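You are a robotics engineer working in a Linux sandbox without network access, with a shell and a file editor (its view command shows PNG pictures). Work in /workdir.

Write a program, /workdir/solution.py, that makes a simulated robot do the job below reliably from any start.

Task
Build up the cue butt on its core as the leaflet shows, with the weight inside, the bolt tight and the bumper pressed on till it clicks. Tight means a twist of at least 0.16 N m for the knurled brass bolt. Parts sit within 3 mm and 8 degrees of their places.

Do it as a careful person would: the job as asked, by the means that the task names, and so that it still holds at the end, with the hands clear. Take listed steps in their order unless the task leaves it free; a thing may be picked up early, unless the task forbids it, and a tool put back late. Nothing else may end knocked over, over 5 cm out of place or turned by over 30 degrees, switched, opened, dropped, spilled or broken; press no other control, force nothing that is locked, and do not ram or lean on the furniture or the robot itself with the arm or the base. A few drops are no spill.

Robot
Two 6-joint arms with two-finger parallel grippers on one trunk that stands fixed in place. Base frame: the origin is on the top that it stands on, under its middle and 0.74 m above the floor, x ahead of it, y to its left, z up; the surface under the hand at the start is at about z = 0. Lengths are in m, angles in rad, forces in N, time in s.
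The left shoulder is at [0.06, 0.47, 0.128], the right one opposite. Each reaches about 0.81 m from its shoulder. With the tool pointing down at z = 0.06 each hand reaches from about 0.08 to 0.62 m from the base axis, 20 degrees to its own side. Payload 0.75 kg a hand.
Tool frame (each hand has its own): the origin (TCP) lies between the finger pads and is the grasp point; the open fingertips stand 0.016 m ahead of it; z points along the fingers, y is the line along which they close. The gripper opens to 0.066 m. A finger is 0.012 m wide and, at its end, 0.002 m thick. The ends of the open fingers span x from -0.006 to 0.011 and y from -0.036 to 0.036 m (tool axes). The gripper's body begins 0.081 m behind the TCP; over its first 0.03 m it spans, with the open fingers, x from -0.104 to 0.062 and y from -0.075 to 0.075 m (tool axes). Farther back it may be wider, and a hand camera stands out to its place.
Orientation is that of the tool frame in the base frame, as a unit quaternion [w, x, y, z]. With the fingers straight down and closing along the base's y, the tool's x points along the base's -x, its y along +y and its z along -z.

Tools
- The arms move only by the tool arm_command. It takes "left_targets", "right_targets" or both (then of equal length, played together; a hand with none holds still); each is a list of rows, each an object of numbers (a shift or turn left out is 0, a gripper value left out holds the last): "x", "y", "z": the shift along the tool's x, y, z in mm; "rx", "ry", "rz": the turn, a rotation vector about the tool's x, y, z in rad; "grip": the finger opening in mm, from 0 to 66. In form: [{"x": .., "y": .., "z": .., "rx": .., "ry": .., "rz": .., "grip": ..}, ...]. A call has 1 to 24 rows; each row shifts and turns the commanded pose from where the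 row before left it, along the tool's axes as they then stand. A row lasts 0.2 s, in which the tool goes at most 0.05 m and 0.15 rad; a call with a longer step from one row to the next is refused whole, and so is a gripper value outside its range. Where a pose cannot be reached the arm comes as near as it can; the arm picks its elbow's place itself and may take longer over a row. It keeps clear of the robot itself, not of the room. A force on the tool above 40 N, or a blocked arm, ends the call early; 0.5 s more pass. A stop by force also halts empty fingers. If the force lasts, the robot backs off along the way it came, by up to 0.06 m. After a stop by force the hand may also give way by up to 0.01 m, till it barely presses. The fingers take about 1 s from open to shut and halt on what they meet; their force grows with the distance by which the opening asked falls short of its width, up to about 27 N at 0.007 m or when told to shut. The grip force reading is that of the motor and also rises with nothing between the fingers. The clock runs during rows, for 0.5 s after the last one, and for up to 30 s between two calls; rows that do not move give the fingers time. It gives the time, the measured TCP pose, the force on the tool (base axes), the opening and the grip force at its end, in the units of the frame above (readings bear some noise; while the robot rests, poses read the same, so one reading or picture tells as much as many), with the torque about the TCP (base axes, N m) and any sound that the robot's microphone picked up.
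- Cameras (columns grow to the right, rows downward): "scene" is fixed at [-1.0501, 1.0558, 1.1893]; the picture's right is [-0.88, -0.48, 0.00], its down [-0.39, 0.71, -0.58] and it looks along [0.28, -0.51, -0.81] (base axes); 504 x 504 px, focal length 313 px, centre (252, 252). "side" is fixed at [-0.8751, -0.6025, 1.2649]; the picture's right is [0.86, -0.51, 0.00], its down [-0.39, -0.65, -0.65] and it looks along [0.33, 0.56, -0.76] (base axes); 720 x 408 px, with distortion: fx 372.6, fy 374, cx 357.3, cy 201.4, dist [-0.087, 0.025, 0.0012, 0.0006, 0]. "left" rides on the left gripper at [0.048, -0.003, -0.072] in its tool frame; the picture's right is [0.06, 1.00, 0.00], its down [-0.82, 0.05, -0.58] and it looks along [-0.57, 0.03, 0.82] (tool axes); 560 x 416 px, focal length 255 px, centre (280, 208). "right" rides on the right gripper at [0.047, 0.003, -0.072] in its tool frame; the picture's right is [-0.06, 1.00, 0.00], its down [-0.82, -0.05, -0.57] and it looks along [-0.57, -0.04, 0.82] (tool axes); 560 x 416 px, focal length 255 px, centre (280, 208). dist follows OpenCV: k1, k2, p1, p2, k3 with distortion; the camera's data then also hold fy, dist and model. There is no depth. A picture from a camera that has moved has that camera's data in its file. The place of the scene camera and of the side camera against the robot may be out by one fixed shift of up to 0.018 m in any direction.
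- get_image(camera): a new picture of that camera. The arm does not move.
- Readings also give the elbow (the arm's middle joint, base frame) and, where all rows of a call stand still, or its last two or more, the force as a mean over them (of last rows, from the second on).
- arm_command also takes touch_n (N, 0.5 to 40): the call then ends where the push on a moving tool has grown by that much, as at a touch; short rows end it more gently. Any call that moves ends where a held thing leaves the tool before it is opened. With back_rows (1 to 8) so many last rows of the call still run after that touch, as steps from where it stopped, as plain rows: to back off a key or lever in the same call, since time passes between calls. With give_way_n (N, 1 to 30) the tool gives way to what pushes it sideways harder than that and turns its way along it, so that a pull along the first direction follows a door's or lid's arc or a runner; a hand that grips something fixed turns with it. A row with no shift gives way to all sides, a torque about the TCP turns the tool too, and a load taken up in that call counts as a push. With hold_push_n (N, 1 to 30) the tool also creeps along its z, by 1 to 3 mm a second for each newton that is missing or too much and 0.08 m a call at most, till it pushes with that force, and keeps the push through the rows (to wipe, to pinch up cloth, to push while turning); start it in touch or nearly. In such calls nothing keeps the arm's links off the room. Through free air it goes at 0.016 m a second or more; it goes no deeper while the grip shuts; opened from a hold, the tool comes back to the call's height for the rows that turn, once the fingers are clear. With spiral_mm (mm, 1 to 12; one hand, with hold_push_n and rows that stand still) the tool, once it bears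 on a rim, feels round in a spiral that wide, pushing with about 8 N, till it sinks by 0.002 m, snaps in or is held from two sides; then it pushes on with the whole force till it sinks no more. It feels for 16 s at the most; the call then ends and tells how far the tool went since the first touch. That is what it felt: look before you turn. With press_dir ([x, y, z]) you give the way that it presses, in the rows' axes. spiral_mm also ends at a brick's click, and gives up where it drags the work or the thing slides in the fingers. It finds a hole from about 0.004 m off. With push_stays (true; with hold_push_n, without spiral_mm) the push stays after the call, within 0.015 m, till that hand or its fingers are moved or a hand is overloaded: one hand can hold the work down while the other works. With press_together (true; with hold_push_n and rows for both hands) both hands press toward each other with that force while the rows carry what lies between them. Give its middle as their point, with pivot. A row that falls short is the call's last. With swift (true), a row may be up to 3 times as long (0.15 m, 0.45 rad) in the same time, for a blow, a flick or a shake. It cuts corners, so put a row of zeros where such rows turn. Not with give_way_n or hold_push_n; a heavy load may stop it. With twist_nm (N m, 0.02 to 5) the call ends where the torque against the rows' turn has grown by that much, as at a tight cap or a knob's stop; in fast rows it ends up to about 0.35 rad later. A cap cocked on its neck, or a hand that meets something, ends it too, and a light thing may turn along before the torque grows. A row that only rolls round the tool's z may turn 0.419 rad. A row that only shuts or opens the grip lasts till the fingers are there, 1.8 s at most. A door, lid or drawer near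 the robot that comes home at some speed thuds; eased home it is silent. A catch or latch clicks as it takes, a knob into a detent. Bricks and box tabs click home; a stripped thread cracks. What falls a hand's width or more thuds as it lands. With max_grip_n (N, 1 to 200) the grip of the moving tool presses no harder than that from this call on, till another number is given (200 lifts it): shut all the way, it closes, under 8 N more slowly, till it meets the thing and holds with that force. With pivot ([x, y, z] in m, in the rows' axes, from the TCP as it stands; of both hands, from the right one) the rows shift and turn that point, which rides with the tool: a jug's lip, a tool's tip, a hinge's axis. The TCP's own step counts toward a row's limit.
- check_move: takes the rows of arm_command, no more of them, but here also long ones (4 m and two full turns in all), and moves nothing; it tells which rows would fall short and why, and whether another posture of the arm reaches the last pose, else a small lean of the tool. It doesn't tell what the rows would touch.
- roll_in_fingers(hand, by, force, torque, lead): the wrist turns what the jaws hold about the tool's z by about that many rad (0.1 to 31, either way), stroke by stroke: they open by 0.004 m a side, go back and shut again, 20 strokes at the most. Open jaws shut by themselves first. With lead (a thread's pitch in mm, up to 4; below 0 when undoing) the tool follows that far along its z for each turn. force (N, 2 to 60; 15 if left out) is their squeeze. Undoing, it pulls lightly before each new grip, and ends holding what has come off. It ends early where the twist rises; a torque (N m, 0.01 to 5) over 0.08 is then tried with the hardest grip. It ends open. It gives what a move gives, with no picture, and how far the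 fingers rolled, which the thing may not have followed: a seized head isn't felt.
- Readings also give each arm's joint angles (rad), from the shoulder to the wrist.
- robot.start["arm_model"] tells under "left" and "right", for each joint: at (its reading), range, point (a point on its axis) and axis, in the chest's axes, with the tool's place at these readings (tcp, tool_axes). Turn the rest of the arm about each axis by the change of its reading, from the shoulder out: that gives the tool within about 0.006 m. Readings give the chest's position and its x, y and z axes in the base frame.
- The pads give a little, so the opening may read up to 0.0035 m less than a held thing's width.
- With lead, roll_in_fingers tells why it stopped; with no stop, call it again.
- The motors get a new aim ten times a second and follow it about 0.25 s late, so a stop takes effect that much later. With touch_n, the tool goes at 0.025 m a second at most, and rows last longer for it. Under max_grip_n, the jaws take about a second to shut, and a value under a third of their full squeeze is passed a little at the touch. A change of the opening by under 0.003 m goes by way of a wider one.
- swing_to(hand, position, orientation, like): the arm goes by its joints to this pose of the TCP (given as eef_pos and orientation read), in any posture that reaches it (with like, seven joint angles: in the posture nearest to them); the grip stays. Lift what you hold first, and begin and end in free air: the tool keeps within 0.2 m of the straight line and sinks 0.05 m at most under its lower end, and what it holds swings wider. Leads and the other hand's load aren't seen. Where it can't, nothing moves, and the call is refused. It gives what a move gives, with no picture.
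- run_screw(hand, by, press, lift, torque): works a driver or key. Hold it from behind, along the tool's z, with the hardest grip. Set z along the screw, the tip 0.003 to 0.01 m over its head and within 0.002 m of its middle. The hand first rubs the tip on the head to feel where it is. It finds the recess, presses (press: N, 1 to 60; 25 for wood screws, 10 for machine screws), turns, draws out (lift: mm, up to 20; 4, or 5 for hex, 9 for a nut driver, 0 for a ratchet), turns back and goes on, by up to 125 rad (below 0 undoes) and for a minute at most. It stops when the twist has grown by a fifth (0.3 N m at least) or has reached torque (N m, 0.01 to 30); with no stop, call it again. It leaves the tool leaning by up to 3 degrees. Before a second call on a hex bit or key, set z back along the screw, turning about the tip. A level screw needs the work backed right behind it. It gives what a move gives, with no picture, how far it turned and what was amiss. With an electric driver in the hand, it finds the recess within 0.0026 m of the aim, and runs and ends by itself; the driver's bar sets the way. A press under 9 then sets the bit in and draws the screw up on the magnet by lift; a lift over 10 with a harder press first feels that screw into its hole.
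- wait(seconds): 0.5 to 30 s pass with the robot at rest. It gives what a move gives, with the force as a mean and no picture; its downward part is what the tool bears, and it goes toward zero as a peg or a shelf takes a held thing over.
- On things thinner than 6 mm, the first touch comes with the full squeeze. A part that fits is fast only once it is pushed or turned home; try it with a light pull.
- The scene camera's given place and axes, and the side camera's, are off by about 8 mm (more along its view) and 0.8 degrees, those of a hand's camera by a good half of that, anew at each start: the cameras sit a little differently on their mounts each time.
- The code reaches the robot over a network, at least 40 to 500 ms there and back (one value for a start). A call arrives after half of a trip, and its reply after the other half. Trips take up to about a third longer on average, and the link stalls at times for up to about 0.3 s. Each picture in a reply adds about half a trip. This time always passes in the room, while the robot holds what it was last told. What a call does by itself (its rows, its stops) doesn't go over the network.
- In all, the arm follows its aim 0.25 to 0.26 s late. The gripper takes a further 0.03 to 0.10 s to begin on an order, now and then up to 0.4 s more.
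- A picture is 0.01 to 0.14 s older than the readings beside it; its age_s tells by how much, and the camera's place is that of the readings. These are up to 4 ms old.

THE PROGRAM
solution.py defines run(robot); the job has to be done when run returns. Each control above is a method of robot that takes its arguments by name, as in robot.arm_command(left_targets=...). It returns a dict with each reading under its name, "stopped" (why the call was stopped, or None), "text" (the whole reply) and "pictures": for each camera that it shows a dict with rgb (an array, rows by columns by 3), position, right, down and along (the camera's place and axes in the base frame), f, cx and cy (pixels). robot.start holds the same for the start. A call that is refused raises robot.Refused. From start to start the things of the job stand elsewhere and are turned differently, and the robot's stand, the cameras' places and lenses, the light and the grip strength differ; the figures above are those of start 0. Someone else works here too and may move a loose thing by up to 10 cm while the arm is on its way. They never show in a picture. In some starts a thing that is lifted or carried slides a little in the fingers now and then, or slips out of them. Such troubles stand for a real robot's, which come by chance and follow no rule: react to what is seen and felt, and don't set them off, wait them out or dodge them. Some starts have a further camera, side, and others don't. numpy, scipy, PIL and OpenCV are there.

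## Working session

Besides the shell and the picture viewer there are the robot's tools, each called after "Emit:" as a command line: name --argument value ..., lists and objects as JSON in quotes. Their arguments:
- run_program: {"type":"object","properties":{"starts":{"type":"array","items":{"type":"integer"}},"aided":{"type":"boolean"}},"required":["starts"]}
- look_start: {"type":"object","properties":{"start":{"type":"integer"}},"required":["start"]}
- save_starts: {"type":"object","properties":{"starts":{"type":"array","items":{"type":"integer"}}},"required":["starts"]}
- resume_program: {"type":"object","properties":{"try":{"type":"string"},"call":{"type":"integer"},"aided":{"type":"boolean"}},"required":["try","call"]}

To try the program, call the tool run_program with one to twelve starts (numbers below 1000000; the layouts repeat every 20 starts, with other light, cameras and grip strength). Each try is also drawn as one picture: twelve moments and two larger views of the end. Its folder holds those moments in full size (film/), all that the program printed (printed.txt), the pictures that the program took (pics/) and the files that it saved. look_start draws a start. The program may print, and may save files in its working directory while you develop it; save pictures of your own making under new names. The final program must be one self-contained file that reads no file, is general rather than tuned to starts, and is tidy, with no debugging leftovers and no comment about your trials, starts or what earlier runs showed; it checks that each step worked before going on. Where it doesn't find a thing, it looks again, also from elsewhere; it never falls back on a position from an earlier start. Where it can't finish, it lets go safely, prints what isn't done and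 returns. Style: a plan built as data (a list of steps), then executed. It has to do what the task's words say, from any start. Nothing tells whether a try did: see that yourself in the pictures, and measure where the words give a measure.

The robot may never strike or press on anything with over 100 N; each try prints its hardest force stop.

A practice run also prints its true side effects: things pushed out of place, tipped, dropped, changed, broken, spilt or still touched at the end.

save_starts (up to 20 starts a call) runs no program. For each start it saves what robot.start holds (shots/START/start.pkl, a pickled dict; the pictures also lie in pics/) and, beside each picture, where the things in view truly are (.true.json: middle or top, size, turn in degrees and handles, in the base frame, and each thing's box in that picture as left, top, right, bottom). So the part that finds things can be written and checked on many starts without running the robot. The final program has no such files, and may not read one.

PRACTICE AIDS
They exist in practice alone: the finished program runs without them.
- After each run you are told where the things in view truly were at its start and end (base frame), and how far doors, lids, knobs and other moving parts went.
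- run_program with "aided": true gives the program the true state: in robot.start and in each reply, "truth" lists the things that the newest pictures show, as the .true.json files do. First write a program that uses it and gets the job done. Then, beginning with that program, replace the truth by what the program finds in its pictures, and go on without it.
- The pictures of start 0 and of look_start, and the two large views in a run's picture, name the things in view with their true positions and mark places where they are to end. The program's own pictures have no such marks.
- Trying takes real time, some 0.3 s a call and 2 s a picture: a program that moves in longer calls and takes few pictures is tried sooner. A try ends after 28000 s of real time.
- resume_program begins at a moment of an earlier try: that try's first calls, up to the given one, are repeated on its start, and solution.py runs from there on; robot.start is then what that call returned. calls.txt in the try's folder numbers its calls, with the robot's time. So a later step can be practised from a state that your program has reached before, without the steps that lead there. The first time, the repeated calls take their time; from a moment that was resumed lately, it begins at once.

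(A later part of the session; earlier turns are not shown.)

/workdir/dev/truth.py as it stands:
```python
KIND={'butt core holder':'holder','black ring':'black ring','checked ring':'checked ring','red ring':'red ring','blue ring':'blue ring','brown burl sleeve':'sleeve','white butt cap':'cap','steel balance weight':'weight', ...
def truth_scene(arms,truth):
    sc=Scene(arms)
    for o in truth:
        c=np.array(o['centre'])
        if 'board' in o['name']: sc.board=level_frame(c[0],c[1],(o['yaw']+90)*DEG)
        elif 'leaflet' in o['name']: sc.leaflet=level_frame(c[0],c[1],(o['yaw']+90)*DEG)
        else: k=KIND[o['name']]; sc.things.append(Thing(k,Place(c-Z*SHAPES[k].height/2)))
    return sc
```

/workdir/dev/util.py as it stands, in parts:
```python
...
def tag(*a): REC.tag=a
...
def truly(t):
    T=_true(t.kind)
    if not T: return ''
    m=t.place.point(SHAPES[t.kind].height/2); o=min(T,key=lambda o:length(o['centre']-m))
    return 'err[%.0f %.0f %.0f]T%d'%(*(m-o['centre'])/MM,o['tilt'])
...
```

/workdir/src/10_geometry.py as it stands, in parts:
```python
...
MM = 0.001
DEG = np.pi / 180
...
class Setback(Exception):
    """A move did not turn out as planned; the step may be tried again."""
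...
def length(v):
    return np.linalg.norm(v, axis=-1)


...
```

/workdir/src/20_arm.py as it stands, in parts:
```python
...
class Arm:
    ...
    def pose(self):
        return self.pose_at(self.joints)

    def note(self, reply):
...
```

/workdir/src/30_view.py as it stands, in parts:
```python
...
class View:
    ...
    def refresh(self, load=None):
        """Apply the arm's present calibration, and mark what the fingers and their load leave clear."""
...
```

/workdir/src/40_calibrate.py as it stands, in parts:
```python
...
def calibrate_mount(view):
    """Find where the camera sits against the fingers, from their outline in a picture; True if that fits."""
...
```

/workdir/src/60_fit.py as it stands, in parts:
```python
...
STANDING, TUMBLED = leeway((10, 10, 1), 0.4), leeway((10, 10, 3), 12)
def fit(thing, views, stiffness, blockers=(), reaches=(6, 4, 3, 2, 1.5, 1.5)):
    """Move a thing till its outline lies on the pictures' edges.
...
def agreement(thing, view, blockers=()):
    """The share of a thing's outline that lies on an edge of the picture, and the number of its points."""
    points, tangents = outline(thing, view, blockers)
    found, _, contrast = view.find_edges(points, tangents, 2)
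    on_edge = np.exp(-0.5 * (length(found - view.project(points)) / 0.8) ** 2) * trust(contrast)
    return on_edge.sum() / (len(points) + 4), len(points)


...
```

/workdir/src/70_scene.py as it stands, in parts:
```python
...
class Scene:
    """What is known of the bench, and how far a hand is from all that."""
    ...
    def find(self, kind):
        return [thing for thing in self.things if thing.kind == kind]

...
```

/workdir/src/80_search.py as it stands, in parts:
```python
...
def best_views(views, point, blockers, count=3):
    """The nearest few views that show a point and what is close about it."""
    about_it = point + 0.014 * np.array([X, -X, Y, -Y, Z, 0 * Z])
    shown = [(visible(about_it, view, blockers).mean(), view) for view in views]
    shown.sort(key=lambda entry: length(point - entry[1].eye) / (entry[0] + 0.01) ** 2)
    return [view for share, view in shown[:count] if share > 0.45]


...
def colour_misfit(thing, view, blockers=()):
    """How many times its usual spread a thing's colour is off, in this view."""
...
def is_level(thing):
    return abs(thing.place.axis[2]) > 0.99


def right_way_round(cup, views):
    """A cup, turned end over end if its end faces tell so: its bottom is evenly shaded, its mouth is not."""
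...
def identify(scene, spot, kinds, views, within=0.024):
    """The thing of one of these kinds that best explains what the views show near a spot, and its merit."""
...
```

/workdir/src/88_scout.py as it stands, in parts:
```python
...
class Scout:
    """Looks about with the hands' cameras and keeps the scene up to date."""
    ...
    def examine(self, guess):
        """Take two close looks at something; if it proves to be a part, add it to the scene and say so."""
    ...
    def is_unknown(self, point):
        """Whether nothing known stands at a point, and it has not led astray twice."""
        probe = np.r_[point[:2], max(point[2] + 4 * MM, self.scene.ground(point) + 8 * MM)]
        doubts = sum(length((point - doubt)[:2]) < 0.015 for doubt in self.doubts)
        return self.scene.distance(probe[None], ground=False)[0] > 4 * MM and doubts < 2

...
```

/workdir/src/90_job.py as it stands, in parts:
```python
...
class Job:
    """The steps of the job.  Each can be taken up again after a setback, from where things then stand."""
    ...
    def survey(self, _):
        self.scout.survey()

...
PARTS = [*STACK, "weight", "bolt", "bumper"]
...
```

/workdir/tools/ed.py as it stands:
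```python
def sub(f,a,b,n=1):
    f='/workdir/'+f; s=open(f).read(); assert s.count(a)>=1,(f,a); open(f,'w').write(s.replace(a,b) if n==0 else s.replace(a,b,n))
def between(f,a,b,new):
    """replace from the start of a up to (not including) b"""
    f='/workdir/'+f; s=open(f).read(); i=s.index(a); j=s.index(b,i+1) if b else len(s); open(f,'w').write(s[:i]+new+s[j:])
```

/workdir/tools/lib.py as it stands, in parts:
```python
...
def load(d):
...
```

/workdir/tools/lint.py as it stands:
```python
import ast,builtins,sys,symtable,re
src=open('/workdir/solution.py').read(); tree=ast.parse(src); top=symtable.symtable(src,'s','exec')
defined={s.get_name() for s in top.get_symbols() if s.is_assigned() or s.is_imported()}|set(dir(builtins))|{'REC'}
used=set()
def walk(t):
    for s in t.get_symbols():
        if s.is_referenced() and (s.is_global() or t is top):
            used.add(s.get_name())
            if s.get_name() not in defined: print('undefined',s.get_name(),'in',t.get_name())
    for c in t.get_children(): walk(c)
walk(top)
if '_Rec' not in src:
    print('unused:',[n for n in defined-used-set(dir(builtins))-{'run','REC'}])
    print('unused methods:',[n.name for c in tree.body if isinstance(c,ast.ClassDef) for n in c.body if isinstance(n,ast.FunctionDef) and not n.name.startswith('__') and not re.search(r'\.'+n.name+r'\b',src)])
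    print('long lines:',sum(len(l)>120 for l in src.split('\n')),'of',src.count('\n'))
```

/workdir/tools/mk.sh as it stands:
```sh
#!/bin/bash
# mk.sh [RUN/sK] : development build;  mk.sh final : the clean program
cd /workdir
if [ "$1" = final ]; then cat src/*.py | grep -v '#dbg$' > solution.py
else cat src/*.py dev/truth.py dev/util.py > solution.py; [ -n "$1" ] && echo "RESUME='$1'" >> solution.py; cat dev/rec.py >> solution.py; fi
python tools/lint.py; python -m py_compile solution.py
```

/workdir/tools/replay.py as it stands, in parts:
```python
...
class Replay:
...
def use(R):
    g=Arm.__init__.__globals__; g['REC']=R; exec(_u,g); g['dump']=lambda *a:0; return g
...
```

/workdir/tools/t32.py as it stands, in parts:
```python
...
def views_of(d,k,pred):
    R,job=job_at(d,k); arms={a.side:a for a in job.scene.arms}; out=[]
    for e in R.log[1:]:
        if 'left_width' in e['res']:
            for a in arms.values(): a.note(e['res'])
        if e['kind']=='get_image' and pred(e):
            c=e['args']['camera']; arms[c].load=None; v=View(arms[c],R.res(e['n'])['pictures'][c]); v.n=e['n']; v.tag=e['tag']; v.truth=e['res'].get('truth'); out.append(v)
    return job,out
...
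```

```bash
cd /workdir; sed -i "s/^def truth_scene(arms,truth):/def truth_scene(arms,truth):\n    truth=[o for o in truth if o['name'] in KIND or 'board' in o['name'] or 'leaflet' in o['name']]/" dev/truth.py
cat > tools/t41.py <<'EOF'
# the new survey on the logged views of an old run
from replay import *
d=sys.argv[1]; R=Replay(d); g=use(R); job=Job(R,PARTS); sc=job.scene
log,arms,views,truth=load('runs/'+d); sc.arms=arms
ends=[int(l.split()[0]) for l in open(f'runs/{d}/notes.txt') if ' mount ' in l][1::2]
S=[v for v in views if 0<v.n<=ends[0]][-22:]; EX=[v for v in views if v.tag and v.tag[0]=='examine']
def look_round(self):
    for a in arms: calibrate_mount([v for v in S if v.arm is a][0])
    for v in S: v.refresh()
    return list(S)
Scout.look_round=look_round
def travel(self,arm,pose,**k): print('travel',arm.side,pose[:3,3],pose[:3,2]); arm.look=lambda:[v for v in S if v.arm is arm][-1]
Scene.travel=travel
def look_at(self,point,distance=.17,earlier=(),**k):
    for v in EX: v.refresh()
    c=[v for v in best_views([v for v in EX if v not in earlier],point,[]) ]
    if not c or length(c[0].eye-point)>.3: raise Setback('no view')
    return c[0]
Scout.look_at=look_at
t=time.time(); job.survey(None); print(job.scout.missing,time.time()-t)
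EOF
cd tools; (timeout 500 python -c "
import os,sys; os.chdir('/workdir'); sys.path.insert(0,'tools'); sys.argv=['','019_start16']; exec(open('tools/t41.py').read())" > /tmp/a.txt 2>&1 &) ; cd ..; PYTHONPATH=tools timeout 500 python tools/t41.py 019_start12; sleep 20; cat /tmp/a.txt
```

```text
0 mount 1.00 [2.1 -1.3 -1.0]
0 mount 0.99 [3.5 -0.8 -4.6]
travel right [ 0.15 -0.1   0.32] [ 0.26 -0.   -0.97]
0 board view right 3
travel right [ 0.15 -0.1   0.32] [ 0.26 -0.   -0.97]
0 board view right 3
travel right [ 0.15 -0.1   0.32] [ 0.26 -0.   -0.97]
0 board view right 3
travel right [ 0.15 -0.1   0.32] [ 0.26 -0.   -0.97]
0 board view right 3
travel right [ 0.15 -0.1   0.32] [ 0.26 -0.   -0.97]
0 board view right 3
travel right [ 0.15 -0.1   0.32] [ 0.26 -0.   -0.97]
0 board view right 3
0 calibrated left 6 0.67 [0.9 0.3 -0.0 -0.4 1.3 0.1] [-0.1 -0.1 -0.8]
0 calibrated right 4 0.66 [0.5 -0.3 0.1 -0.1 -1.6 -1.5] [0.1 0.2 -0.2]
0 survey [219.0 -58.4] 28 9 err[1 1 1]T0Traceback (most recent call last):
  File "/workdir/tools/t41.py", line 2, in <module>
    from replay import *
  File "/workdir/tools/replay.py", line 2, in <module>
    from lib import *
  File "/workdir/tools/lib.py", line 4, in <module>
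    for f in sorted(glob.glob('/workdir/src/*.py')): exec(compile(open(f).read(),f,'exec'))
                                                     ~~~~^^^^^^^^^^^^^^^^^^^^^^^^^^^^^^^^^^
  File "/workdir/src/10_geometry.py", line 14, in <module>
    import cv2
ModuleNotFoundError: No module named 'cv2'
```

```bash
cd /workdir; timeout 500 python tools/t41.py 019_start12 2>&1 | grep -v "travel\|board view"; cat /tmp/a.txt | grep -v "travel\|board view"
```

```text
0 mount 1.00 [-3.3 0.0 0.7]
0 mount 1.00 [-0.1 -0.4 -2.1]
0 calibrated left 7 0.68 [-0.8 0.0 0.3 3.4 1.4 -0.9] [-0.1 -0.8 -1.6]
0 calibrated right 4 0.67 [0.7 -0.1 -0.1 -1.2 1.0 -2.3] [0.9 0.3 0.0]
0 survey [263.5 42.0] 28 9 err[-4 2 1]T0
0 spot [264.0 -273.0 7.0] bumper 0.73
0 cup 0.93 0.44
0 cup 0.93 0.52
0 examined bumper [265.7 -275.9 9.0] bumper 0.72 0.14 err[-3 1 -1]T0
0 spot [105.0 159.0 29.0] sleeve 0.71
0 examined sleeve [99.1 162.7 25.2] sleeve 0.70 0.23 err[-6 3 1]T0
0 spot [90.0 -252.0 18.0] cap 0.82
0 examined cap [99.1 -247.5 9.5] cap 0.13 0.17 err[-3 1 0]T0
0 spot [111.0 -240.0 18.0] cap 0.82
0 spot [381.0 171.0 40.0] weight 0.52
0 examined weight [383.0 169.7 20.2] weight 0.56 0.59 err[-5 2 -1]T0
0 spot [348.0 -156.0 18.0] bolt 0.56
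0 examined bolt [352.4 -148.9 22.2] checked ring 0.32 72.57 err[132 3 1]T0
0 spot [336.0 -105.0 7.0] bolt 0.53
0 spot [261.0 12.0 29.0] bolt 0.25
0 spot [111.0 -264.0 7.0] cap 0.82
0 spot [369.0 -144.0 7.0] bolt 0.58
0 spot [-33.0 -57.0 7.0] bolt 0.19
0 spot [531.0 -297.0 18.0] bolt 0.17
0 spot [468.0 -270.0 7.0] cap 0.39
0 spot [-72.0 384.0 29.0] bolt 0.29
0 spot [-84.0 414.0 7.0] bolt 0.37
0 spot [-48.0 360.0 40.0] bolt 0.43
0 spot [513.0 -279.0 40.0] bolt 0.25
0 spot [339.0 -111.0 18.0] bolt 0.44
0 examined bolt [345.6 -112.1 18.8] bolt 0.38 164.34 err[-21 51 2]T0
0 spot [291.0 -156.0 7.0] bolt 0.72
0 examined bolt [296.0 -159.8 20.4] bolt 0.70 179.92 err[-59 -9 1]T0
0 spot [270.0 -12.0 40.0] cap -0.13
0 spot [-6.0 -72.0 40.0] cap 0.05
0 spot [246.0 -210.0 40.0] cap -0.09
0 spot [-30.0 102.0 40.0] cap 0.04
0 spot [246.0 -162.0 40.0] cap -0.03
0 spot [-39.0 -90.0 29.0] cap 0.04
0 spot [-75.0 -108.0 18.0] cap 0.18
0 spot [-66.0 99.0 29.0] cap 0.21
0 spot [-114.0 -129.0 7.0] cap 0.18
0 spot [-51.0 -111.0 29.0] cap 0.02
0 spot [-84.0 -132.0 18.0] cap 0.18
0 spot [204.0 165.0 40.0] cap 0.21
0 spot [144.0 165.0 7.0] cap -0.07
0 spot [339.0 -111.0 18.0] cap 0.28
0 spot [270.0 -12.0 40.0] cap -0.13
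0 spot [-6.0 -72.0 40.0] cap 0.05
0 spot [246.0 -210.0 40.0] cap -0.09
0 spot [-30.0 102.0 40.0] cap 0.04
0 spot [246.0 -162.0 40.0] cap -0.03
0 spot [-39.0 -90.0 29.0] cap 0.04
0 spot [-75.0 -108.0 18.0] cap 0.18
0 spot [-66.0 99.0 29.0] cap 0.21
0 spot [-114.0 -129.0 7.0] cap 0.18
0 spot [-51.0 -111.0 29.0] cap 0.02
0 spot [-84.0 -132.0 18.0] cap 0.18
0 spot [204.0 165.0 40.0] cap 0.21
0 spot [144.0 165.0 7.0] cap -0.07
0 spot [339.0 -102.0 7.0] cap -0.04
0 spot [-6.0 -72.0 40.0] cap 0.06
0 spot [264.0 -24.0 18.0] cap -0.30
0 spot [-42.0 -90.0 29.0] cap 0.04
0 spot [-30.0 105.0 40.0] cap 0.12
0 spot [-75.0 -108.0 18.0] cap 0.18
0 spot [-114.0 -129.0 7.0] cap 0.17
0 spot [-84.0 -132.0 18.0] cap 0.17
0 spot [-66.0 99.0 29.0] cap 0.21
0 spot [237.0 -30.0 29.0] cap -0.59
0 spot [-120.0 -153.0 7.0] cap 0.20
0 spot [-48.0 -114.0 29.0] cap 0.02
0 spot [165.0 -318.0 7.0] cap 0.00
0 spot [243.0 -165.0 40.0] cap -0.14
0 spot [-138.0 165.0 29.0] cap -0.04
0 spot [339.0 -102.0 7.0] cap -0.06
0 spot [-117.0 177.0 40.0] cap 0.08
0 spot [228.0 -87.0 18.0] cap -0.25
0 spot [9.0 327.0 40.0] cap 0.25
0 spot [12.0 303.0 40.0] cap 0.27
0 spot [264.0 -24.0 18.0] cap -0.30
0 spot [15.0 267.0 40.0] cap 0.10
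0 spot [3.0 66.0 40.0] cap 0.27
0 spot [222.0 -156.0 18.0] cap -0.06
0 spot [-6.0 -72.0 40.0] cap 0.13
0 spot [-132.0 -54.0 18.0] cap 0.19
0 spot [15.0 243.0 40.0] cap 0.16
0 spot [-39.0 -90.0 29.0] cap -0.18
0 spot [339.0 -105.0 7.0] cap -0.07
0 spot [-138.0 165.0 29.0] cap -0.02
0 spot [-117.0 177.0 40.0] cap 0.10
0 spot [330.0 -129.0 40.0] cap -0.06
0 spot [261.0 3.0 29.0] cap -0.06
0 spot [-138.0 -57.0 18.0] cap 0.35
0 spot [222.0 -156.0 18.0] cap -0.06
0 spot [-150.0 -24.0 29.0] cap 0.15
0 spot [354.0 -138.0 29.0] cap 0.08
0 spot [264.0 -21.0 40.0] cap -0.05
0 spot [117.0 156.0 7.0] cap 0.30
0 spot [429.0 81.0 18.0] cap 0.68
0 spot [252.0 162.0 40.0] cap 0.00
0 spot [-129.0 -12.0 29.0] cap 0.08
0 spot [-138.0 165.0 29.0] cap 0.05
0 spot [-117.0 177.0 40.0] cap 0.10
0 spot [-138.0 -57.0 18.0] cap 0.51
0 spot [339.0 -102.0 7.0] cap -0.08
0 spot [249.0 -36.0 40.0] cap -0.02
0 spot [252.0 165.0 40.0] cap 0.09
0 spot [165.0 -318.0 7.0] cap 0.00
0 spot [177.0 -291.0 29.0] cap 0.00
0 spot [-147.0 -21.0 29.0] cap 0.17
0 spot [291.0 -12.0 18.0] cap -0.06
0 spot [117.0 156.0 7.0] cap 0.00
0 spot [429.0 81.0 18.0] cap 0.72
0 spot [189.0 -267.0 40.0] cap -0.57
0 spot [420.0 105.0 40.0] cap 0.63
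0 examined cap [445.9 117.1 21.7] black ring 0.75 64.62 err[156 -45 -1]T0
0 spot [363.0 219.0 7.0] cap 0.20
0 spot [-138.0 165.0 29.0] cap 0.04
0 spot [-117.0 177.0 40.0] cap 0.11
0 spot [-138.0 -57.0 18.0] cap 0.51
0 spot [339.0 -102.0 7.0] cap -0.00
0 spot [249.0 -36.0 40.0] cap -0.02
0 spot [252.0 165.0 40.0] cap 0.08
0 spot [-150.0 -24.0 29.0] cap 0.17
0 spot [165.0 -318.0 7.0] cap 0.00
0 spot [177.0 -291.0 29.0] cap 0.00
0 spot [291.0 -12.0 18.0] cap -0.06
0 spot [117.0 156.0 7.0] cap 0.00
0 spot [228.0 -21.0 7.0] cap -0.02
0 spot [-129.0 -12.0 29.0] cap 0.02
0 spot [189.0 -267.0 40.0] cap -0.57
0 spot [-138.0 165.0 29.0] cap 0.05
0 spot [339.0 -102.0 7.0] cap -0.12
0 spot [-117.0 177.0 40.0] cap 0.10
0 spot [267.0 -24.0 18.0] cap -0.16
0 spot [-138.0 -57.0 18.0] cap 0.51
0 spot [246.0 -162.0 40.0] cap -0.03
0 spot [291.0 -18.0 29.0] cap -0.27
0 spot [294.0 -87.0 18.0] cap -0.03
0 spot [243.0 -210.0 40.0] cap -0.01
0 spot [-147.0 -21.0 29.0] cap 0.17
0 spot [117.0 156.0 7.0] cap 0.00
0 spot [252.0 -81.0 40.0] cap -0.02
0 spot [252.0 162.0 40.0] cap 0.00
0 spot [336.0 -126.0 40.0] cap -0.10
0 spot [336.0 -105.0 7.0] cap -0.01
0 spot [-138.0 165.0 29.0] cap 0.05
0 spot [-117.0 177.0 40.0] cap 0.10
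0 spot [270.0 -12.0 40.0] cap -0.13
0 spot [-138.0 -57.0 18.0] cap 0.51
0 spot [246.0 -210.0 40.0] cap -0.09
0 spot [246.0 -162.0 40.0] cap -0.03
0 spot [342.0 -129.0 40.0] cap -0.09
0 spot [-147.0 -21.0 29.0] cap 0.17
0 spot [252.0 162.0 40.0] cap 0.04
0 spot [117.0 156.0 7.0] cap 0.00
0 spot [303.0 -108.0 40.0] cap 0.03
0 spot [363.0 219.0 7.0] cap -0.00
0 spot [-72.0 15.0 18.0] cap 0.24
0 spot [-138.0 165.0 29.0] cap 0.04
0 spot [-117.0 177.0 40.0] cap 0.11
0 spot [327.0 -102.0 7.0] cap 0.16
0 spot [-138.0 -57.0 18.0] cap 0.51
0 spot [249.0 -36.0 40.0] cap -0.02
0 spot [252.0 165.0 40.0] cap 0.10
0 spot [-150.0 -24.0 29.0] cap 0.17
0 spot [165.0 -318.0 7.0] cap 0.00
0 spot [177.0 -291.0 29.0] cap 0.00
0 spot [228.0 -21.0 7.0] cap -0.02
0 spot [117.0 156.0 7.0] cap 0.00
0 spot [-129.0 -12.0 29.0] cap 0.02
0 spot [189.0 -267.0 40.0] cap -0.57
0 spot [429.0 81.0 18.0] cap 0.72
0 spot [339.0 -105.0 7.0] cap 0.03
0 spot [-138.0 165.0 29.0] cap 0.05
0 spot [-117.0 177.0 40.0] cap 0.10
0 spot [9.0 327.0 40.0] cap 0.25
0 spot [12.0 303.0 40.0] cap 0.27
0 spot [444.0 135.0 7.0] cap 0.26
0 spot [264.0 -24.0 18.0] cap -0.30
0 spot [15.0 267.0 40.0] cap 0.10
0 spot [441.0 54.0 29.0] cap 0.49
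0 spot [444.0 159.0 7.0] cap 0.45
0 spot [3.0 66.0 40.0] cap 0.16
0 spot [-138.0 -57.0 18.0] cap 0.51
0 spot [-6.0 -72.0 40.0] cap -0.12
0 spot [441.0 27.0 18.0] cap 0.51
0 examined cap [445.2 22.2 19.1] black ring 0.70 64.04 err[156 102 -6]T0
0 spot [441.0 78.0 7.0] cap 0.54
0 spot [339.0 -105.0 7.0] cap -0.15
0 spot [-138.0 165.0 29.0] cap 0.05
0 spot [-117.0 177.0 40.0] cap 0.10
0 spot [228.0 -87.0 18.0] cap -0.21
0 spot [9.0 327.0 40.0] cap 0.25
0 spot [12.0 303.0 40.0] cap 0.27
0 spot [264.0 -24.0 18.0] cap -0.14
0 spot [444.0 135.0 7.0] cap 0.25
0 spot [15.0 267.0 40.0] cap 0.10
0 spot [231.0 -159.0 29.0] cap 0.00
0 spot [441.0 48.0 7.0] cap 0.43
0 spot [441.0 78.0 7.0] cap 0.38
0 spot [444.0 159.0 7.0] cap 0.43
0 spot [3.0 66.0 40.0] cap 0.16
0 spot [339.0 -105.0 7.0] cap -0.15
0 spot [-138.0 165.0 29.0] cap -0.04
0 spot [-117.0 177.0 40.0] cap 0.08
0 spot [228.0 -87.0 18.0] cap -0.21
0 spot [264.0 -24.0 18.0] cap -0.14
0 spot [231.0 -159.0 29.0] cap 0.00
0 spot [-132.0 -54.0 18.0] cap 0.19
0 spot [237.0 -30.0 29.0] cap -0.15
0 spot [-150.0 -24.0 29.0] cap 0.13
0 spot [165.0 -318.0 7.0] cap 0.00
0 spot [177.0 -291.0 29.0] cap 0.00
0 spot [117.0 156.0 7.0] cap 0.31
0 spot [189.0 -267.0 40.0] cap -0.57
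0 spot [336.0 -129.0 40.0] cap -0.08
['cap'] 282.04535603523254
0 mount 1.00 [2.1 -1.3 -1.0]
0 mount 0.99 [3.5 -0.8 -4.6]
0 calibrated left 6 0.67 [0.9 0.3 -0.0 -0.4 1.3 0.1] [-0.1 -0.1 -0.8]
0 calibrated right 4 0.66 [0.5 -0.3 0.1 -0.1 -1.6 -1.5] [0.1 0.2 -0.2]
0 survey [219.0 -58.4] 28 9 err[1 1 1]T0
0 spot [372.0 27.0 7.0] sleeve 0.56
0 examined sleeve [354.1 23.1 14.8] sleeve 0.56 75.62 err[-12 4 4]T90
0 spot [306.0 -342.0 7.0] bumper 0.51
0 cup 0.99 0.54
0 cup 0.99 0.51
0 examined bumper [299.1 -337.5 9.9] bumper 0.55 21.18 err[4 2 3]T24
0 spot [105.0 -207.0 18.0] cap 0.77
0 examined cap [116.8 -203.2 16.4] cap 0.84 26.35 err[3 0 0]T26
0 spot [381.0 18.0 7.0] weight 0.38
0 examined weight [398.6 14.8 7.1] black ring 0.82 69.18 err[175 -43 -7]T0
0 spot [291.0 -393.0 18.0] bolt 0.45
0 examined bolt [291.3 -394.6 16.8] bolt 0.51 15.50 err[8 4 -5]T0
0 spot [282.0 30.0 7.0] weight 0.68
0 examined weight [281.3 28.4 28.9] bolt 0.40 90.62 err[-11 422 -2]T0
0 spot [339.0 3.0 7.0] weight 0.25
0 spot [216.0 -90.0 29.0] weight 0.23
0 spot [375.0 42.0 18.0] weight 0.23
0 spot [294.0 -408.0 7.0] weight 0.22
0 spot [-39.0 363.0 40.0] weight 0.21
0 spot [369.0 -3.0 40.0] weight -0.02
0 spot [312.0 -351.0 7.0] weight 0.35
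0 spot [-51.0 387.0 29.0] weight 0.28
0 spot [339.0 42.0 7.0] weight 0.20
0 spot [-69.0 423.0 7.0] weight 0.34
0 spot [420.0 -285.0 40.0] weight 0.40
0 spot [447.0 228.0 7.0] weight -0.02
0 spot [261.0 -96.0 18.0] weight 0.09
0 spot [21.0 -57.0 7.0] weight 0.00
0 spot [207.0 -186.0 29.0] weight 0.38
0 examined weight [214.2 -175.5 29.7] black ring 0.37 44.72 err[-4 -2 4]T0
0 spot [213.0 -87.0 29.0] weight 0.28
0 spot [156.0 -189.0 18.0] weight 0.37
0 cup 0.83 2.25
0 cup 0.84 2.16
0 examined weight [154.4 -171.5 38.7] bumper 0.53 179.74 err[-130 165 8]T24
0 spot [21.0 -81.0 40.0] weight 0.19
0 spot [96.0 -201.0 18.0] weight 0.26
0 spot [165.0 -129.0 40.0] weight 0.30
0 spot [189.0 -93.0 40.0] weight 0.16
0 spot [138.0 -231.0 40.0] weight 0.45
0 examined weight [160.1 -235.5 32.2] checked ring 0.68 4.38 err[3 0 3]T0
0 spot [165.0 -312.0 7.0] weight 0.41
0 examined weight [141.4 -308.7 24.5] checked ring 0.58 46.93 err[-23 -71 5]T0
0 spot [21.0 -57.0 7.0] weight 0.00
0 spot [213.0 -87.0 29.0] weight 0.50
0 spot [207.0 -186.0 29.0] weight 0.33
0 spot [21.0 -81.0 40.0] weight 0.22
0 spot [96.0 -201.0 18.0] weight 0.27
0 spot [162.0 -129.0 40.0] weight 0.20
0 spot [189.0 -93.0 40.0] weight 0.02
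0 spot [138.0 -231.0 40.0] weight 0.49
0 spot [165.0 -312.0 7.0] weight 0.36
0 spot [378.0 30.0 7.0] weight -0.16
0 spot [378.0 6.0 7.0] weight -0.16
0 spot [258.0 9.0 7.0] weight 0.69
0 examined weight [281.2 27.2 28.1] bolt 0.42 91.17 err[-11 422 -2]T0
0 spot [279.0 24.0 40.0] weight 0.67
0 spot [21.0 -57.0 7.0] weight 0.00
0 spot [267.0 54.0 40.0] weight 0.64
0 spot [306.0 -186.0 18.0] weight 0.42
0 spot [303.0 -210.0 7.0] weight 0.40
0 examined weight [300.8 -198.6 10.8] bolt 0.27 0.26 err[7 188 8]T0
0 spot [312.0 -150.0 40.0] weight 0.43
0 examined weight [307.3 -171.2 25.3] checked ring 0.55 72.46 err[138 59 3]T0
0 spot [213.0 -87.0 29.0] weight 0.50
0 spot [207.0 -186.0 29.0] weight 0.33
0 spot [21.0 -81.0 40.0] weight 0.22
0 spot [96.0 -201.0 18.0] weight 0.27
0 spot [162.0 -129.0 40.0] weight 0.20
0 spot [363.0 -150.0 18.0] weight 0.17
0 spot [366.0 51.0 40.0] weight 0.00
0 spot [378.0 30.0 7.0] weight -0.16
0 spot [378.0 6.0 7.0] weight -0.16
0 spot [258.0 9.0 7.0] weight 0.63
0 spot [279.0 24.0 40.0] weight 0.67
0 spot [21.0 -57.0 7.0] weight 0.00
0 spot [267.0 54.0 40.0] weight 0.64
0 spot [213.0 -87.0 29.0] weight 0.50
0 spot [207.0 -186.0 29.0] weight 0.33
0 spot [21.0 -81.0 40.0] weight 0.22
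0 spot [96.0 -201.0 18.0] weight 0.27
0 spot [162.0 -129.0 40.0] weight 0.20
0 spot [363.0 -150.0 18.0] weight 0.17
0 spot [366.0 51.0 40.0] weight 0.00
0 spot [363.0 -114.0 40.0] weight 0.12
0 spot [378.0 30.0 7.0] weight -0.19
0 spot [258.0 9.0 7.0] weight 0.68
0 spot [378.0 6.0 7.0] weight -0.19
0 spot [279.0 24.0 40.0] weight 0.56
0 spot [21.0 -57.0 7.0] weight 0.00
0 spot [213.0 -87.0 29.0] weight 0.50
0 spot [219.0 -186.0 18.0] weight 0.33
0 spot [21.0 -81.0 40.0] weight 0.22
0 spot [96.0 -201.0 18.0] weight 0.27
0 spot [195.0 -183.0 40.0] weight 0.33
0 spot [366.0 -165.0 7.0] weight 0.16
0 spot [363.0 -132.0 29.0] weight 0.18
0 spot [162.0 -129.0 40.0] weight 0.20
0 spot [489.0 225.0 40.0] weight 0.29
0 spot [378.0 30.0 7.0] weight -0.17
0 spot [378.0 6.0 7.0] weight -0.17
0 spot [258.0 9.0 7.0] weight 0.67
0 spot [279.0 24.0 40.0] weight 0.67
0 spot [264.0 -147.0 29.0] weight 0.44
0 cup 0.94 2.52
0 cup 0.94 1.66
0 examined weight [243.1 -164.0 28.9] bumper 0.44 166.24 err[-59 165 4]T24
0 spot [258.0 -162.0 18.0] weight 0.38
0 spot [267.0 54.0 40.0] weight 0.64
0 spot [366.0 -168.0 7.0] weight 0.15
0 spot [273.0 -123.0 40.0] weight 0.37
0 examined weight [249.6 -140.8 25.7] weight 0.25 92.28 
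0 spot [363.0 -132.0 29.0] weight 0.13
0 spot [489.0 225.0 40.0] weight 0.29
0 spot [504.0 246.0 29.0] weight 0.17
0 spot [522.0 267.0 18.0] weight 0.23
0 spot [279.0 -303.0 29.0] weight 0.55
0 examined weight [292.7 -330.8 28.7] sleeve 0.39 72.61 err[-71 -337 18]T90
0 spot [273.0 -333.0 18.0] weight 0.48
0 examined weight [279.4 -358.0 18.7] sleeve 0.37 67.30 err[-85 -378 5]T90
0 spot [378.0 30.0 7.0] weight -0.17
0 spot [378.0 6.0 7.0] weight -0.17
0 spot [258.0 9.0 7.0] weight 0.67
0 spot [279.0 24.0 40.0] weight 0.68
0 spot [120.0 -225.0 7.0] weight 0.35
0 spot [-150.0 -117.0 40.0] weight 0.06
0 spot [57.0 -66.0 18.0] weight 0.21
0 spot [72.0 -90.0 40.0] weight 0.19
0 spot [264.0 -144.0 29.0] weight 0.33
0 spot [33.0 -63.0 7.0] weight 0.32
0 spot [267.0 54.0 40.0] weight 0.63
0 spot [366.0 -168.0 7.0] weight 0.11
0 spot [219.0 -87.0 29.0] weight 0.40
0 examined weight [221.3 -70.2 44.1] bumper 0.60 90.93 err[-73 282 26]T24
0 spot [363.0 -132.0 29.0] weight 0.13
0 spot [45.0 -87.0 29.0] weight 0.17
0 spot [378.0 30.0 7.0] weight -0.14
0 spot [378.0 6.0 7.0] weight -0.14
0 spot [258.0 9.0 7.0] weight 0.65
0 spot [279.0 24.0 40.0] weight 0.59
0 spot [-150.0 -117.0 40.0] weight 0.12
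0 spot [117.0 -225.0 7.0] weight 0.41
0 spot [57.0 -66.0 18.0] weight 0.22
0 spot [72.0 -90.0 40.0] weight 0.20
0 spot [264.0 -144.0 29.0] weight 0.37
0 spot [33.0 -63.0 7.0] weight 0.33
0 spot [366.0 -168.0 7.0] weight 0.16
0 spot [45.0 -87.0 29.0] weight 0.18
0 spot [363.0 -132.0 29.0] weight 0.12
0 spot [489.0 225.0 40.0] weight 0.29
0 spot [378.0 30.0 7.0] weight -0.12
0 spot [258.0 9.0 7.0] weight 0.65
0 spot [378.0 6.0 7.0] weight -0.12
0 spot [279.0 24.0 40.0] weight 0.54
0 spot [-150.0 -117.0 40.0] weight 0.16
0 spot [120.0 -225.0 7.0] weight 0.43
0 spot [57.0 -66.0 18.0] weight 0.22
0 spot [72.0 -90.0 40.0] weight 0.21
0 spot [33.0 -63.0 7.0] weight 0.33
0 spot [264.0 -144.0 29.0] weight 0.37
0 spot [45.0 -87.0 29.0] weight 0.18
0 spot [366.0 -168.0 7.0] weight 0.18
0 spot [363.0 -132.0 29.0] weight 0.11
0 spot [216.0 -90.0 29.0] weight 0.34
0 spot [378.0 30.0 7.0] weight -0.12
0 spot [258.0 9.0 7.0] weight 0.65
0 spot [378.0 6.0 7.0] weight -0.12
0 spot [279.0 24.0 40.0] weight 0.54
0 spot [-150.0 -117.0 40.0] weight 0.16
0 spot [120.0 -225.0 7.0] weight 0.43
0 spot [57.0 -66.0 18.0] weight 0.22
0 spot [72.0 -90.0 40.0] weight 0.21
0 spot [33.0 -63.0 7.0] weight 0.33
0 spot [264.0 -144.0 29.0] weight 0.37
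0 spot [45.0 -87.0 29.0] weight 0.18
0 spot [366.0 -168.0 7.0] weight 0.18
0 spot [363.0 -132.0 29.0] weight 0.11
0 spot [216.0 -90.0 29.0] weight 0.34
0 spot [378.0 30.0 7.0] weight -0.12
0 spot [258.0 9.0 7.0] weight 0.65
0 spot [378.0 6.0 7.0] weight -0.12
0 spot [279.0 24.0 40.0] weight 0.54
0 spot [-150.0 -117.0 40.0] weight 0.16
```

```bash
cd /workdir; grep -n "examined\|spot" runs/019_start12/notes.txt | head -20; grep -n "examined\|spot" runs/019_start16/notes.txt | head -30; cat tools/t32.py; cat tools/t30.py; python - <<'EOF'
import pickle
log=pickle.load(open('runs/019_start16/log.pkl','rb'))
seen={}
for e in log:
    for o in e['res'].get('truth',[]):
        if 'weight' in o['name']: seen[tuple(o['centre'])]=(e.get('n'),o['tilt'],e.get('tag'))
print(seen)
EOF
```

```text
5:51 spot [264.0 -273.0 7.0] bumper 0.72
6:55 examined bumper [264.9 -277.1 9.3] bumper 0.69 0.12 err[-3 1 -0]T0
7:55 spot [105.0 159.0 29.0] sleeve 0.71
8:61 examined sleeve [98.3 162.2 25.1] sleeve 0.64 0.12 err[-6 1 -0]T0
9:61 spot [93.0 -240.0 7.0] cap 0.81
10:68 examined cap [98.0 -248.4 9.9] cap 0.76 0.20 err[-4 0 -1]T0
11:68 spot [381.0 168.0 40.0] weight 0.58
12:74 examined weight [382.7 168.9 20.4] weight 0.59 0.17 err[-5 2 1]T0
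13:74 spot [348.0 -156.0 18.0] bolt 0.59
14:81 examined bolt [352.1 -149.3 21.8] checked ring 0.33 72.74 err[134 0 -6]T0
15:81 spot [333.0 -105.0 7.0] bolt 0.54
16:81 spot [276.0 -294.0 7.0] bolt 0.07
17:81 spot [84.0 147.0 18.0] bolt 0.08
18:81 spot [105.0 183.0 18.0] bolt 0.13
19:81 spot [540.0 -303.0 7.0] bolt 0.15
20:81 spot [-33.0 -57.0 7.0] bolt 0.21
21:81 spot [366.0 -138.0 7.0] bolt 0.61
22:81 spot [177.0 195.0 18.0] bolt 0.38
23:81 spot [-72.0 384.0 29.0] bolt 0.49
24:81 spot [117.0 -240.0 40.0] bolt 0.32
5:50 spot [372.0 30.0 7.0] sleeve 0.52
6:58 examined sleeve [353.2 24.0 15.3] sleeve 0.57 90.02 err[-0 4 0]T90
7:58 spot [306.0 -339.0 7.0] bumper 0.56
8:64 examined bumper [298.8 -336.4 12.5] bumper 0.55 22.02 err[5 4 0]T24
9:64 spot [105.0 -207.0 18.0] cap 0.78
10:69 examined cap [116.1 -202.6 16.7] cap 0.80 26.32 err[2 2 -1]T26
11:69 spot [294.0 -387.0 7.0] bolt 0.40
12:69 spot [336.0 3.0 7.0] bolt 0.38
13:69 spot [282.0 30.0 7.0] weight 0.68
20:131 spot [339.0 27.0 7.0] sleeve 0.50
21:139 examined sleeve [353.3 23.6 16.0] sleeve 0.62 90.41 err[0 5 1]T90
22:139 spot [306.0 -342.0 7.0] bumper 0.57
23:145 examined bumper [298.8 -336.4 13.7] bumper 0.58 22.36 err[5 4 0]T24
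24:145 spot [108.0 -195.0 18.0] cap 0.77
25:150 examined cap [116.4 -202.7 16.4] cap 0.86 26.25 err[2 1 -0]T26
26:150 spot [294.0 -387.0 7.0] bolt 0.43
27:150 spot [282.0 30.0 7.0] weight 0.71
33:207 spot [336.0 27.0 7.0] sleeve 0.59
34:214 examined sleeve [353.3 23.7 14.8] sleeve 0.57 89.35 err[-0 4 1]T90
35:214 spot [303.0 -342.0 7.0] bumper 0.56
36:220 examined bumper [298.7 -336.0 13.6] bumper 0.55 22.16 err[5 4 0]T24
37:220 spot [105.0 -207.0 18.0] cap 0.76
38:225 examined cap [116.1 -202.7 16.7] cap 0.84 26.35 err[2 2 -1]T26
39:225 spot [288.0 -390.0 18.0] bolt 0.44
40:225 spot [384.0 30.0 7.0] weight 0.41
41:225 spot [282.0 30.0 7.0] weight 0.68
from replay import *
def views_of(d,k,pred):
    R,job=job_at(d,k); arms={a.side:a for a in job.scene.arms}; out=[]
    for e in R.log[1:]:
        if 'left_width' in e['res']:
            for a in arms.values(): a.note(e['res'])
        if e['kind']=='get_image' and pred(e):
            c=e['args']['camera']; arms[c].load=None; v=View(arms[c],R.res(e['n'])['pictures'][c]); v.n=e['n']; v.tag=e['tag']; v.truth=e['res'].get('truth'); out.append(v)
    return job,out
if __name__=='__main__':
    ims=[]
    for d in('019_start4','019_start12','019_start10'):
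        job,V=views_of(d,1,lambda e:e['tag']==('examine','bumper')); b=job.scene.find('bumper')[0]
        for v in V:
            if length(v.eye-b.middle)<.22:
                im=show(b,v,80,4,mark=False); ims.append(255*(im/255)**.7)
    tile(ims,4)
from replay import *
R=Replay(sys.argv[1]); ims=[]
for n in map(int,sys.argv[2:]):
    for c,p in R.res(n)['pictures'].items(): ims.append(p['rgb'])
tile(ims,2)
{(0.281, 0.026, 0.029): (228, 0, ('examine', 'weight'))}
```

```bash
cd /workdir; cat > /tmp/t.py <<'EOF'
import sys; sys.path.insert(0,'/workdir/tools')
from t32 import *
job,V=views_of('019_start12',1,lambda e:e['tag'] and e['tag'][0]=='examine')
sc=job.scene; cap=sc.find('cap')[0]
for v in V: print(v.n,v.tag,v.arm.side,'%.3f'%length(v.eye-cap.middle),agreement(cap,v),colour_misfit(cap,v))
EOF
python /tmp/t.py
```

```text
53 ('examine', 'bumper') right 0.210 (np.float64(0.0), 0) 1.5
55 ('examine', 'bumper') right 0.213 (np.float64(0.0), 0) 1.5
59 ('examine', 'sleeve') left 0.475 (np.float64(0.0), 0) 1.5
61 ('examine', 'sleeve') left 0.449 (np.float64(0.0), 0) 1.5
65 ('examine', 'cap') right 0.182 (np.float64(0.635027529503133), 74) 0.9663043367602822
68 ('examine', 'cap') right 0.184 (np.float64(0.4979969709852873), 74) 0.6061602754734385
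72 ('examine', 'weight') left 0.572 (np.float64(0.0), 0) 1.5
74 ('examine', 'weight') left 0.570 (np.float64(0.0), 0) 1.5
78 ('examine', 'bolt') right 0.305 (np.float64(0.0), 0) 1.5
81 ('examine', 'bolt') right 0.304 (np.float64(0.0), 0) 1.5
93 ('examine', 'bolt') left 0.802 (np.float64(0.0), 0) 1.5
95 ('examine', 'bolt') left 0.618 (np.float64(0.0), 0) 1.5
97 ('examine', 'bolt') left 0.582 (np.float64(0.0), 0) 1.5
99 ('examine', 'bolt') left 0.585 (np.float64(0.0), 0) 1.5
101 ('examine', 'bolt') left 0.643 (np.float64(0.7351933605065472), 24) 1.0379949308710967
103 ('examine', 'bolt') left 0.561 (np.float64(0.5143158107418017), 27) 0.8084820597425117
105 ('examine', 'bolt') left 0.722 (np.float64(0.6822326872007564), 22) 1.3198238596688754
107 ('examine', 'bolt') left 0.852 (np.float64(0.5873921377508208), 22) 1.4141895436681613
109 ('examine', 'bolt') left 0.654 (np.float64(0.0), 0) 1.5
111 ('examine', 'bolt') left 0.581 (np.float64(0.025102939986138564), 2) 1.5
113 ('examine', 'bolt') left 0.637 (np.float64(0.0), 0) 1.5
116 ('examine', 'bolt') right 0.456 (np.float64(0.0), 0) 1.5
118 ('examine', 'bolt') right 0.419 (np.float64(0.0), 0) 1.5
120 ('examine', 'bolt') right 0.391 (np.float64(0.5481740607329555), 12) 0.9922841021166411
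122 ('examine', 'bolt') right 0.397 (np.float64(0.8273968960885087), 34) 0.8876764835386334
124 ('examine', 'bolt') right 0.404 (np.float64(0.6263772450336131), 33) 0.9684058485982634
126 ('examine', 'bolt') right 0.408 (np.float64(0.0), 0) 1.5
128 ('examine', 'bolt') right 0.426 (np.float64(0.7676040076571313), 32) 0.7241220982782202
130 ('examine', 'bolt') right 0.496 (np.float64(0.49157685816415136), 6) 9.184376915177111
132 ('examine', 'bolt') right 0.441 (np.float64(0.3185619064679896), 6) 1.5
134 ('examine', 'bolt') right 0.362 (np.float64(0.0), 0) 1.5
136 ('examine', 'bolt') right 0.405 (np.float64(0.6299938014967994), 34) 0.9221990671110444
138 ('examine', 'bumper') right 0.221 (np.float64(0.284454572092364), 13) 10.312141800952507
140 ('examine', 'bumper') right 0.204 (np.float64(0.0), 0) 1.5
144 ('examine', 'sleeve') left 0.477 (np.float64(0.0), 0) 1.5
146 ('examine', 'sleeve') left 0.450 (np.float64(0.0), 0) 1.5
150 ('examine', 'cap') right 0.182 (np.float64(0.5802459166441718), 74) 0.8034654032380404
153 ('examine', 'cap') right 0.185 (np.float64(0.5790620065202169), 73) 0.4901763528764383
157 ('examine', 'weight') left 0.572 (np.float64(0.0), 0) 1.5
159 ('examine', 'weight') left 0.568 (np.float64(0.0), 0) 1.5
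163 ('examine', 'bolt') right 0.261 (np.float64(0.0), 0) 1.5
166 ('examine', 'bolt') right 0.278 (np.float64(0.0), 0) 1.5
497 ('examine', 'bolt') right 0.197 (np.float64(0.034412360199840134), 72) 9.405757069809207
500 ('examine', 'bolt') right 0.177 (np.float64(0.003770962002933563), 74) 8.923726723959618
```

```bash
cd /workdir; cat > /tmp/e4.py <<'EOF'
import sys; sys.path.insert(0,'/workdir/tools')
from ed import *
f='src/88_scout.py'
between(f,'    def examine(','    def is_unknown','''    def examine(self, guess):
        """Take two close looks at something; if it proves to be a missing part, add it to the scene and say so."""
        scene, views = self.scene, []
        with suppress(Setback):
            for _ in range(2):
                tag("examine", guess.kind)  #dbg
                views.append(self.look_at(guess.middle, earlier=views))
        if not views:
            return False
        rivals = [kind for kind in self.wanted if "ring" not in kind]
        thing, worth = identify(scene, guess.middle, sorted({*self.missing, *rivals}), views, 0.012)
        if thing.kind == "bumper":
            thing = fit(right_way_round(thing, views), views, STANDING if is_level(thing) else TUMBLED, scene.things)
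        note("examined", guess.kind, guess.middle / MM, thing.kind, worth, thing.place.tilt / DEG, truly(thing))  #dbg
        if worth < 0.4 or thing.kind not in self.missing or not self.is_unknown(thing.middle):
            return False
        scene.things.append(thing)
        return True

''')
EOF
python /tmp/e4.py; tools/mk.sh
```

```text
(no output)
```

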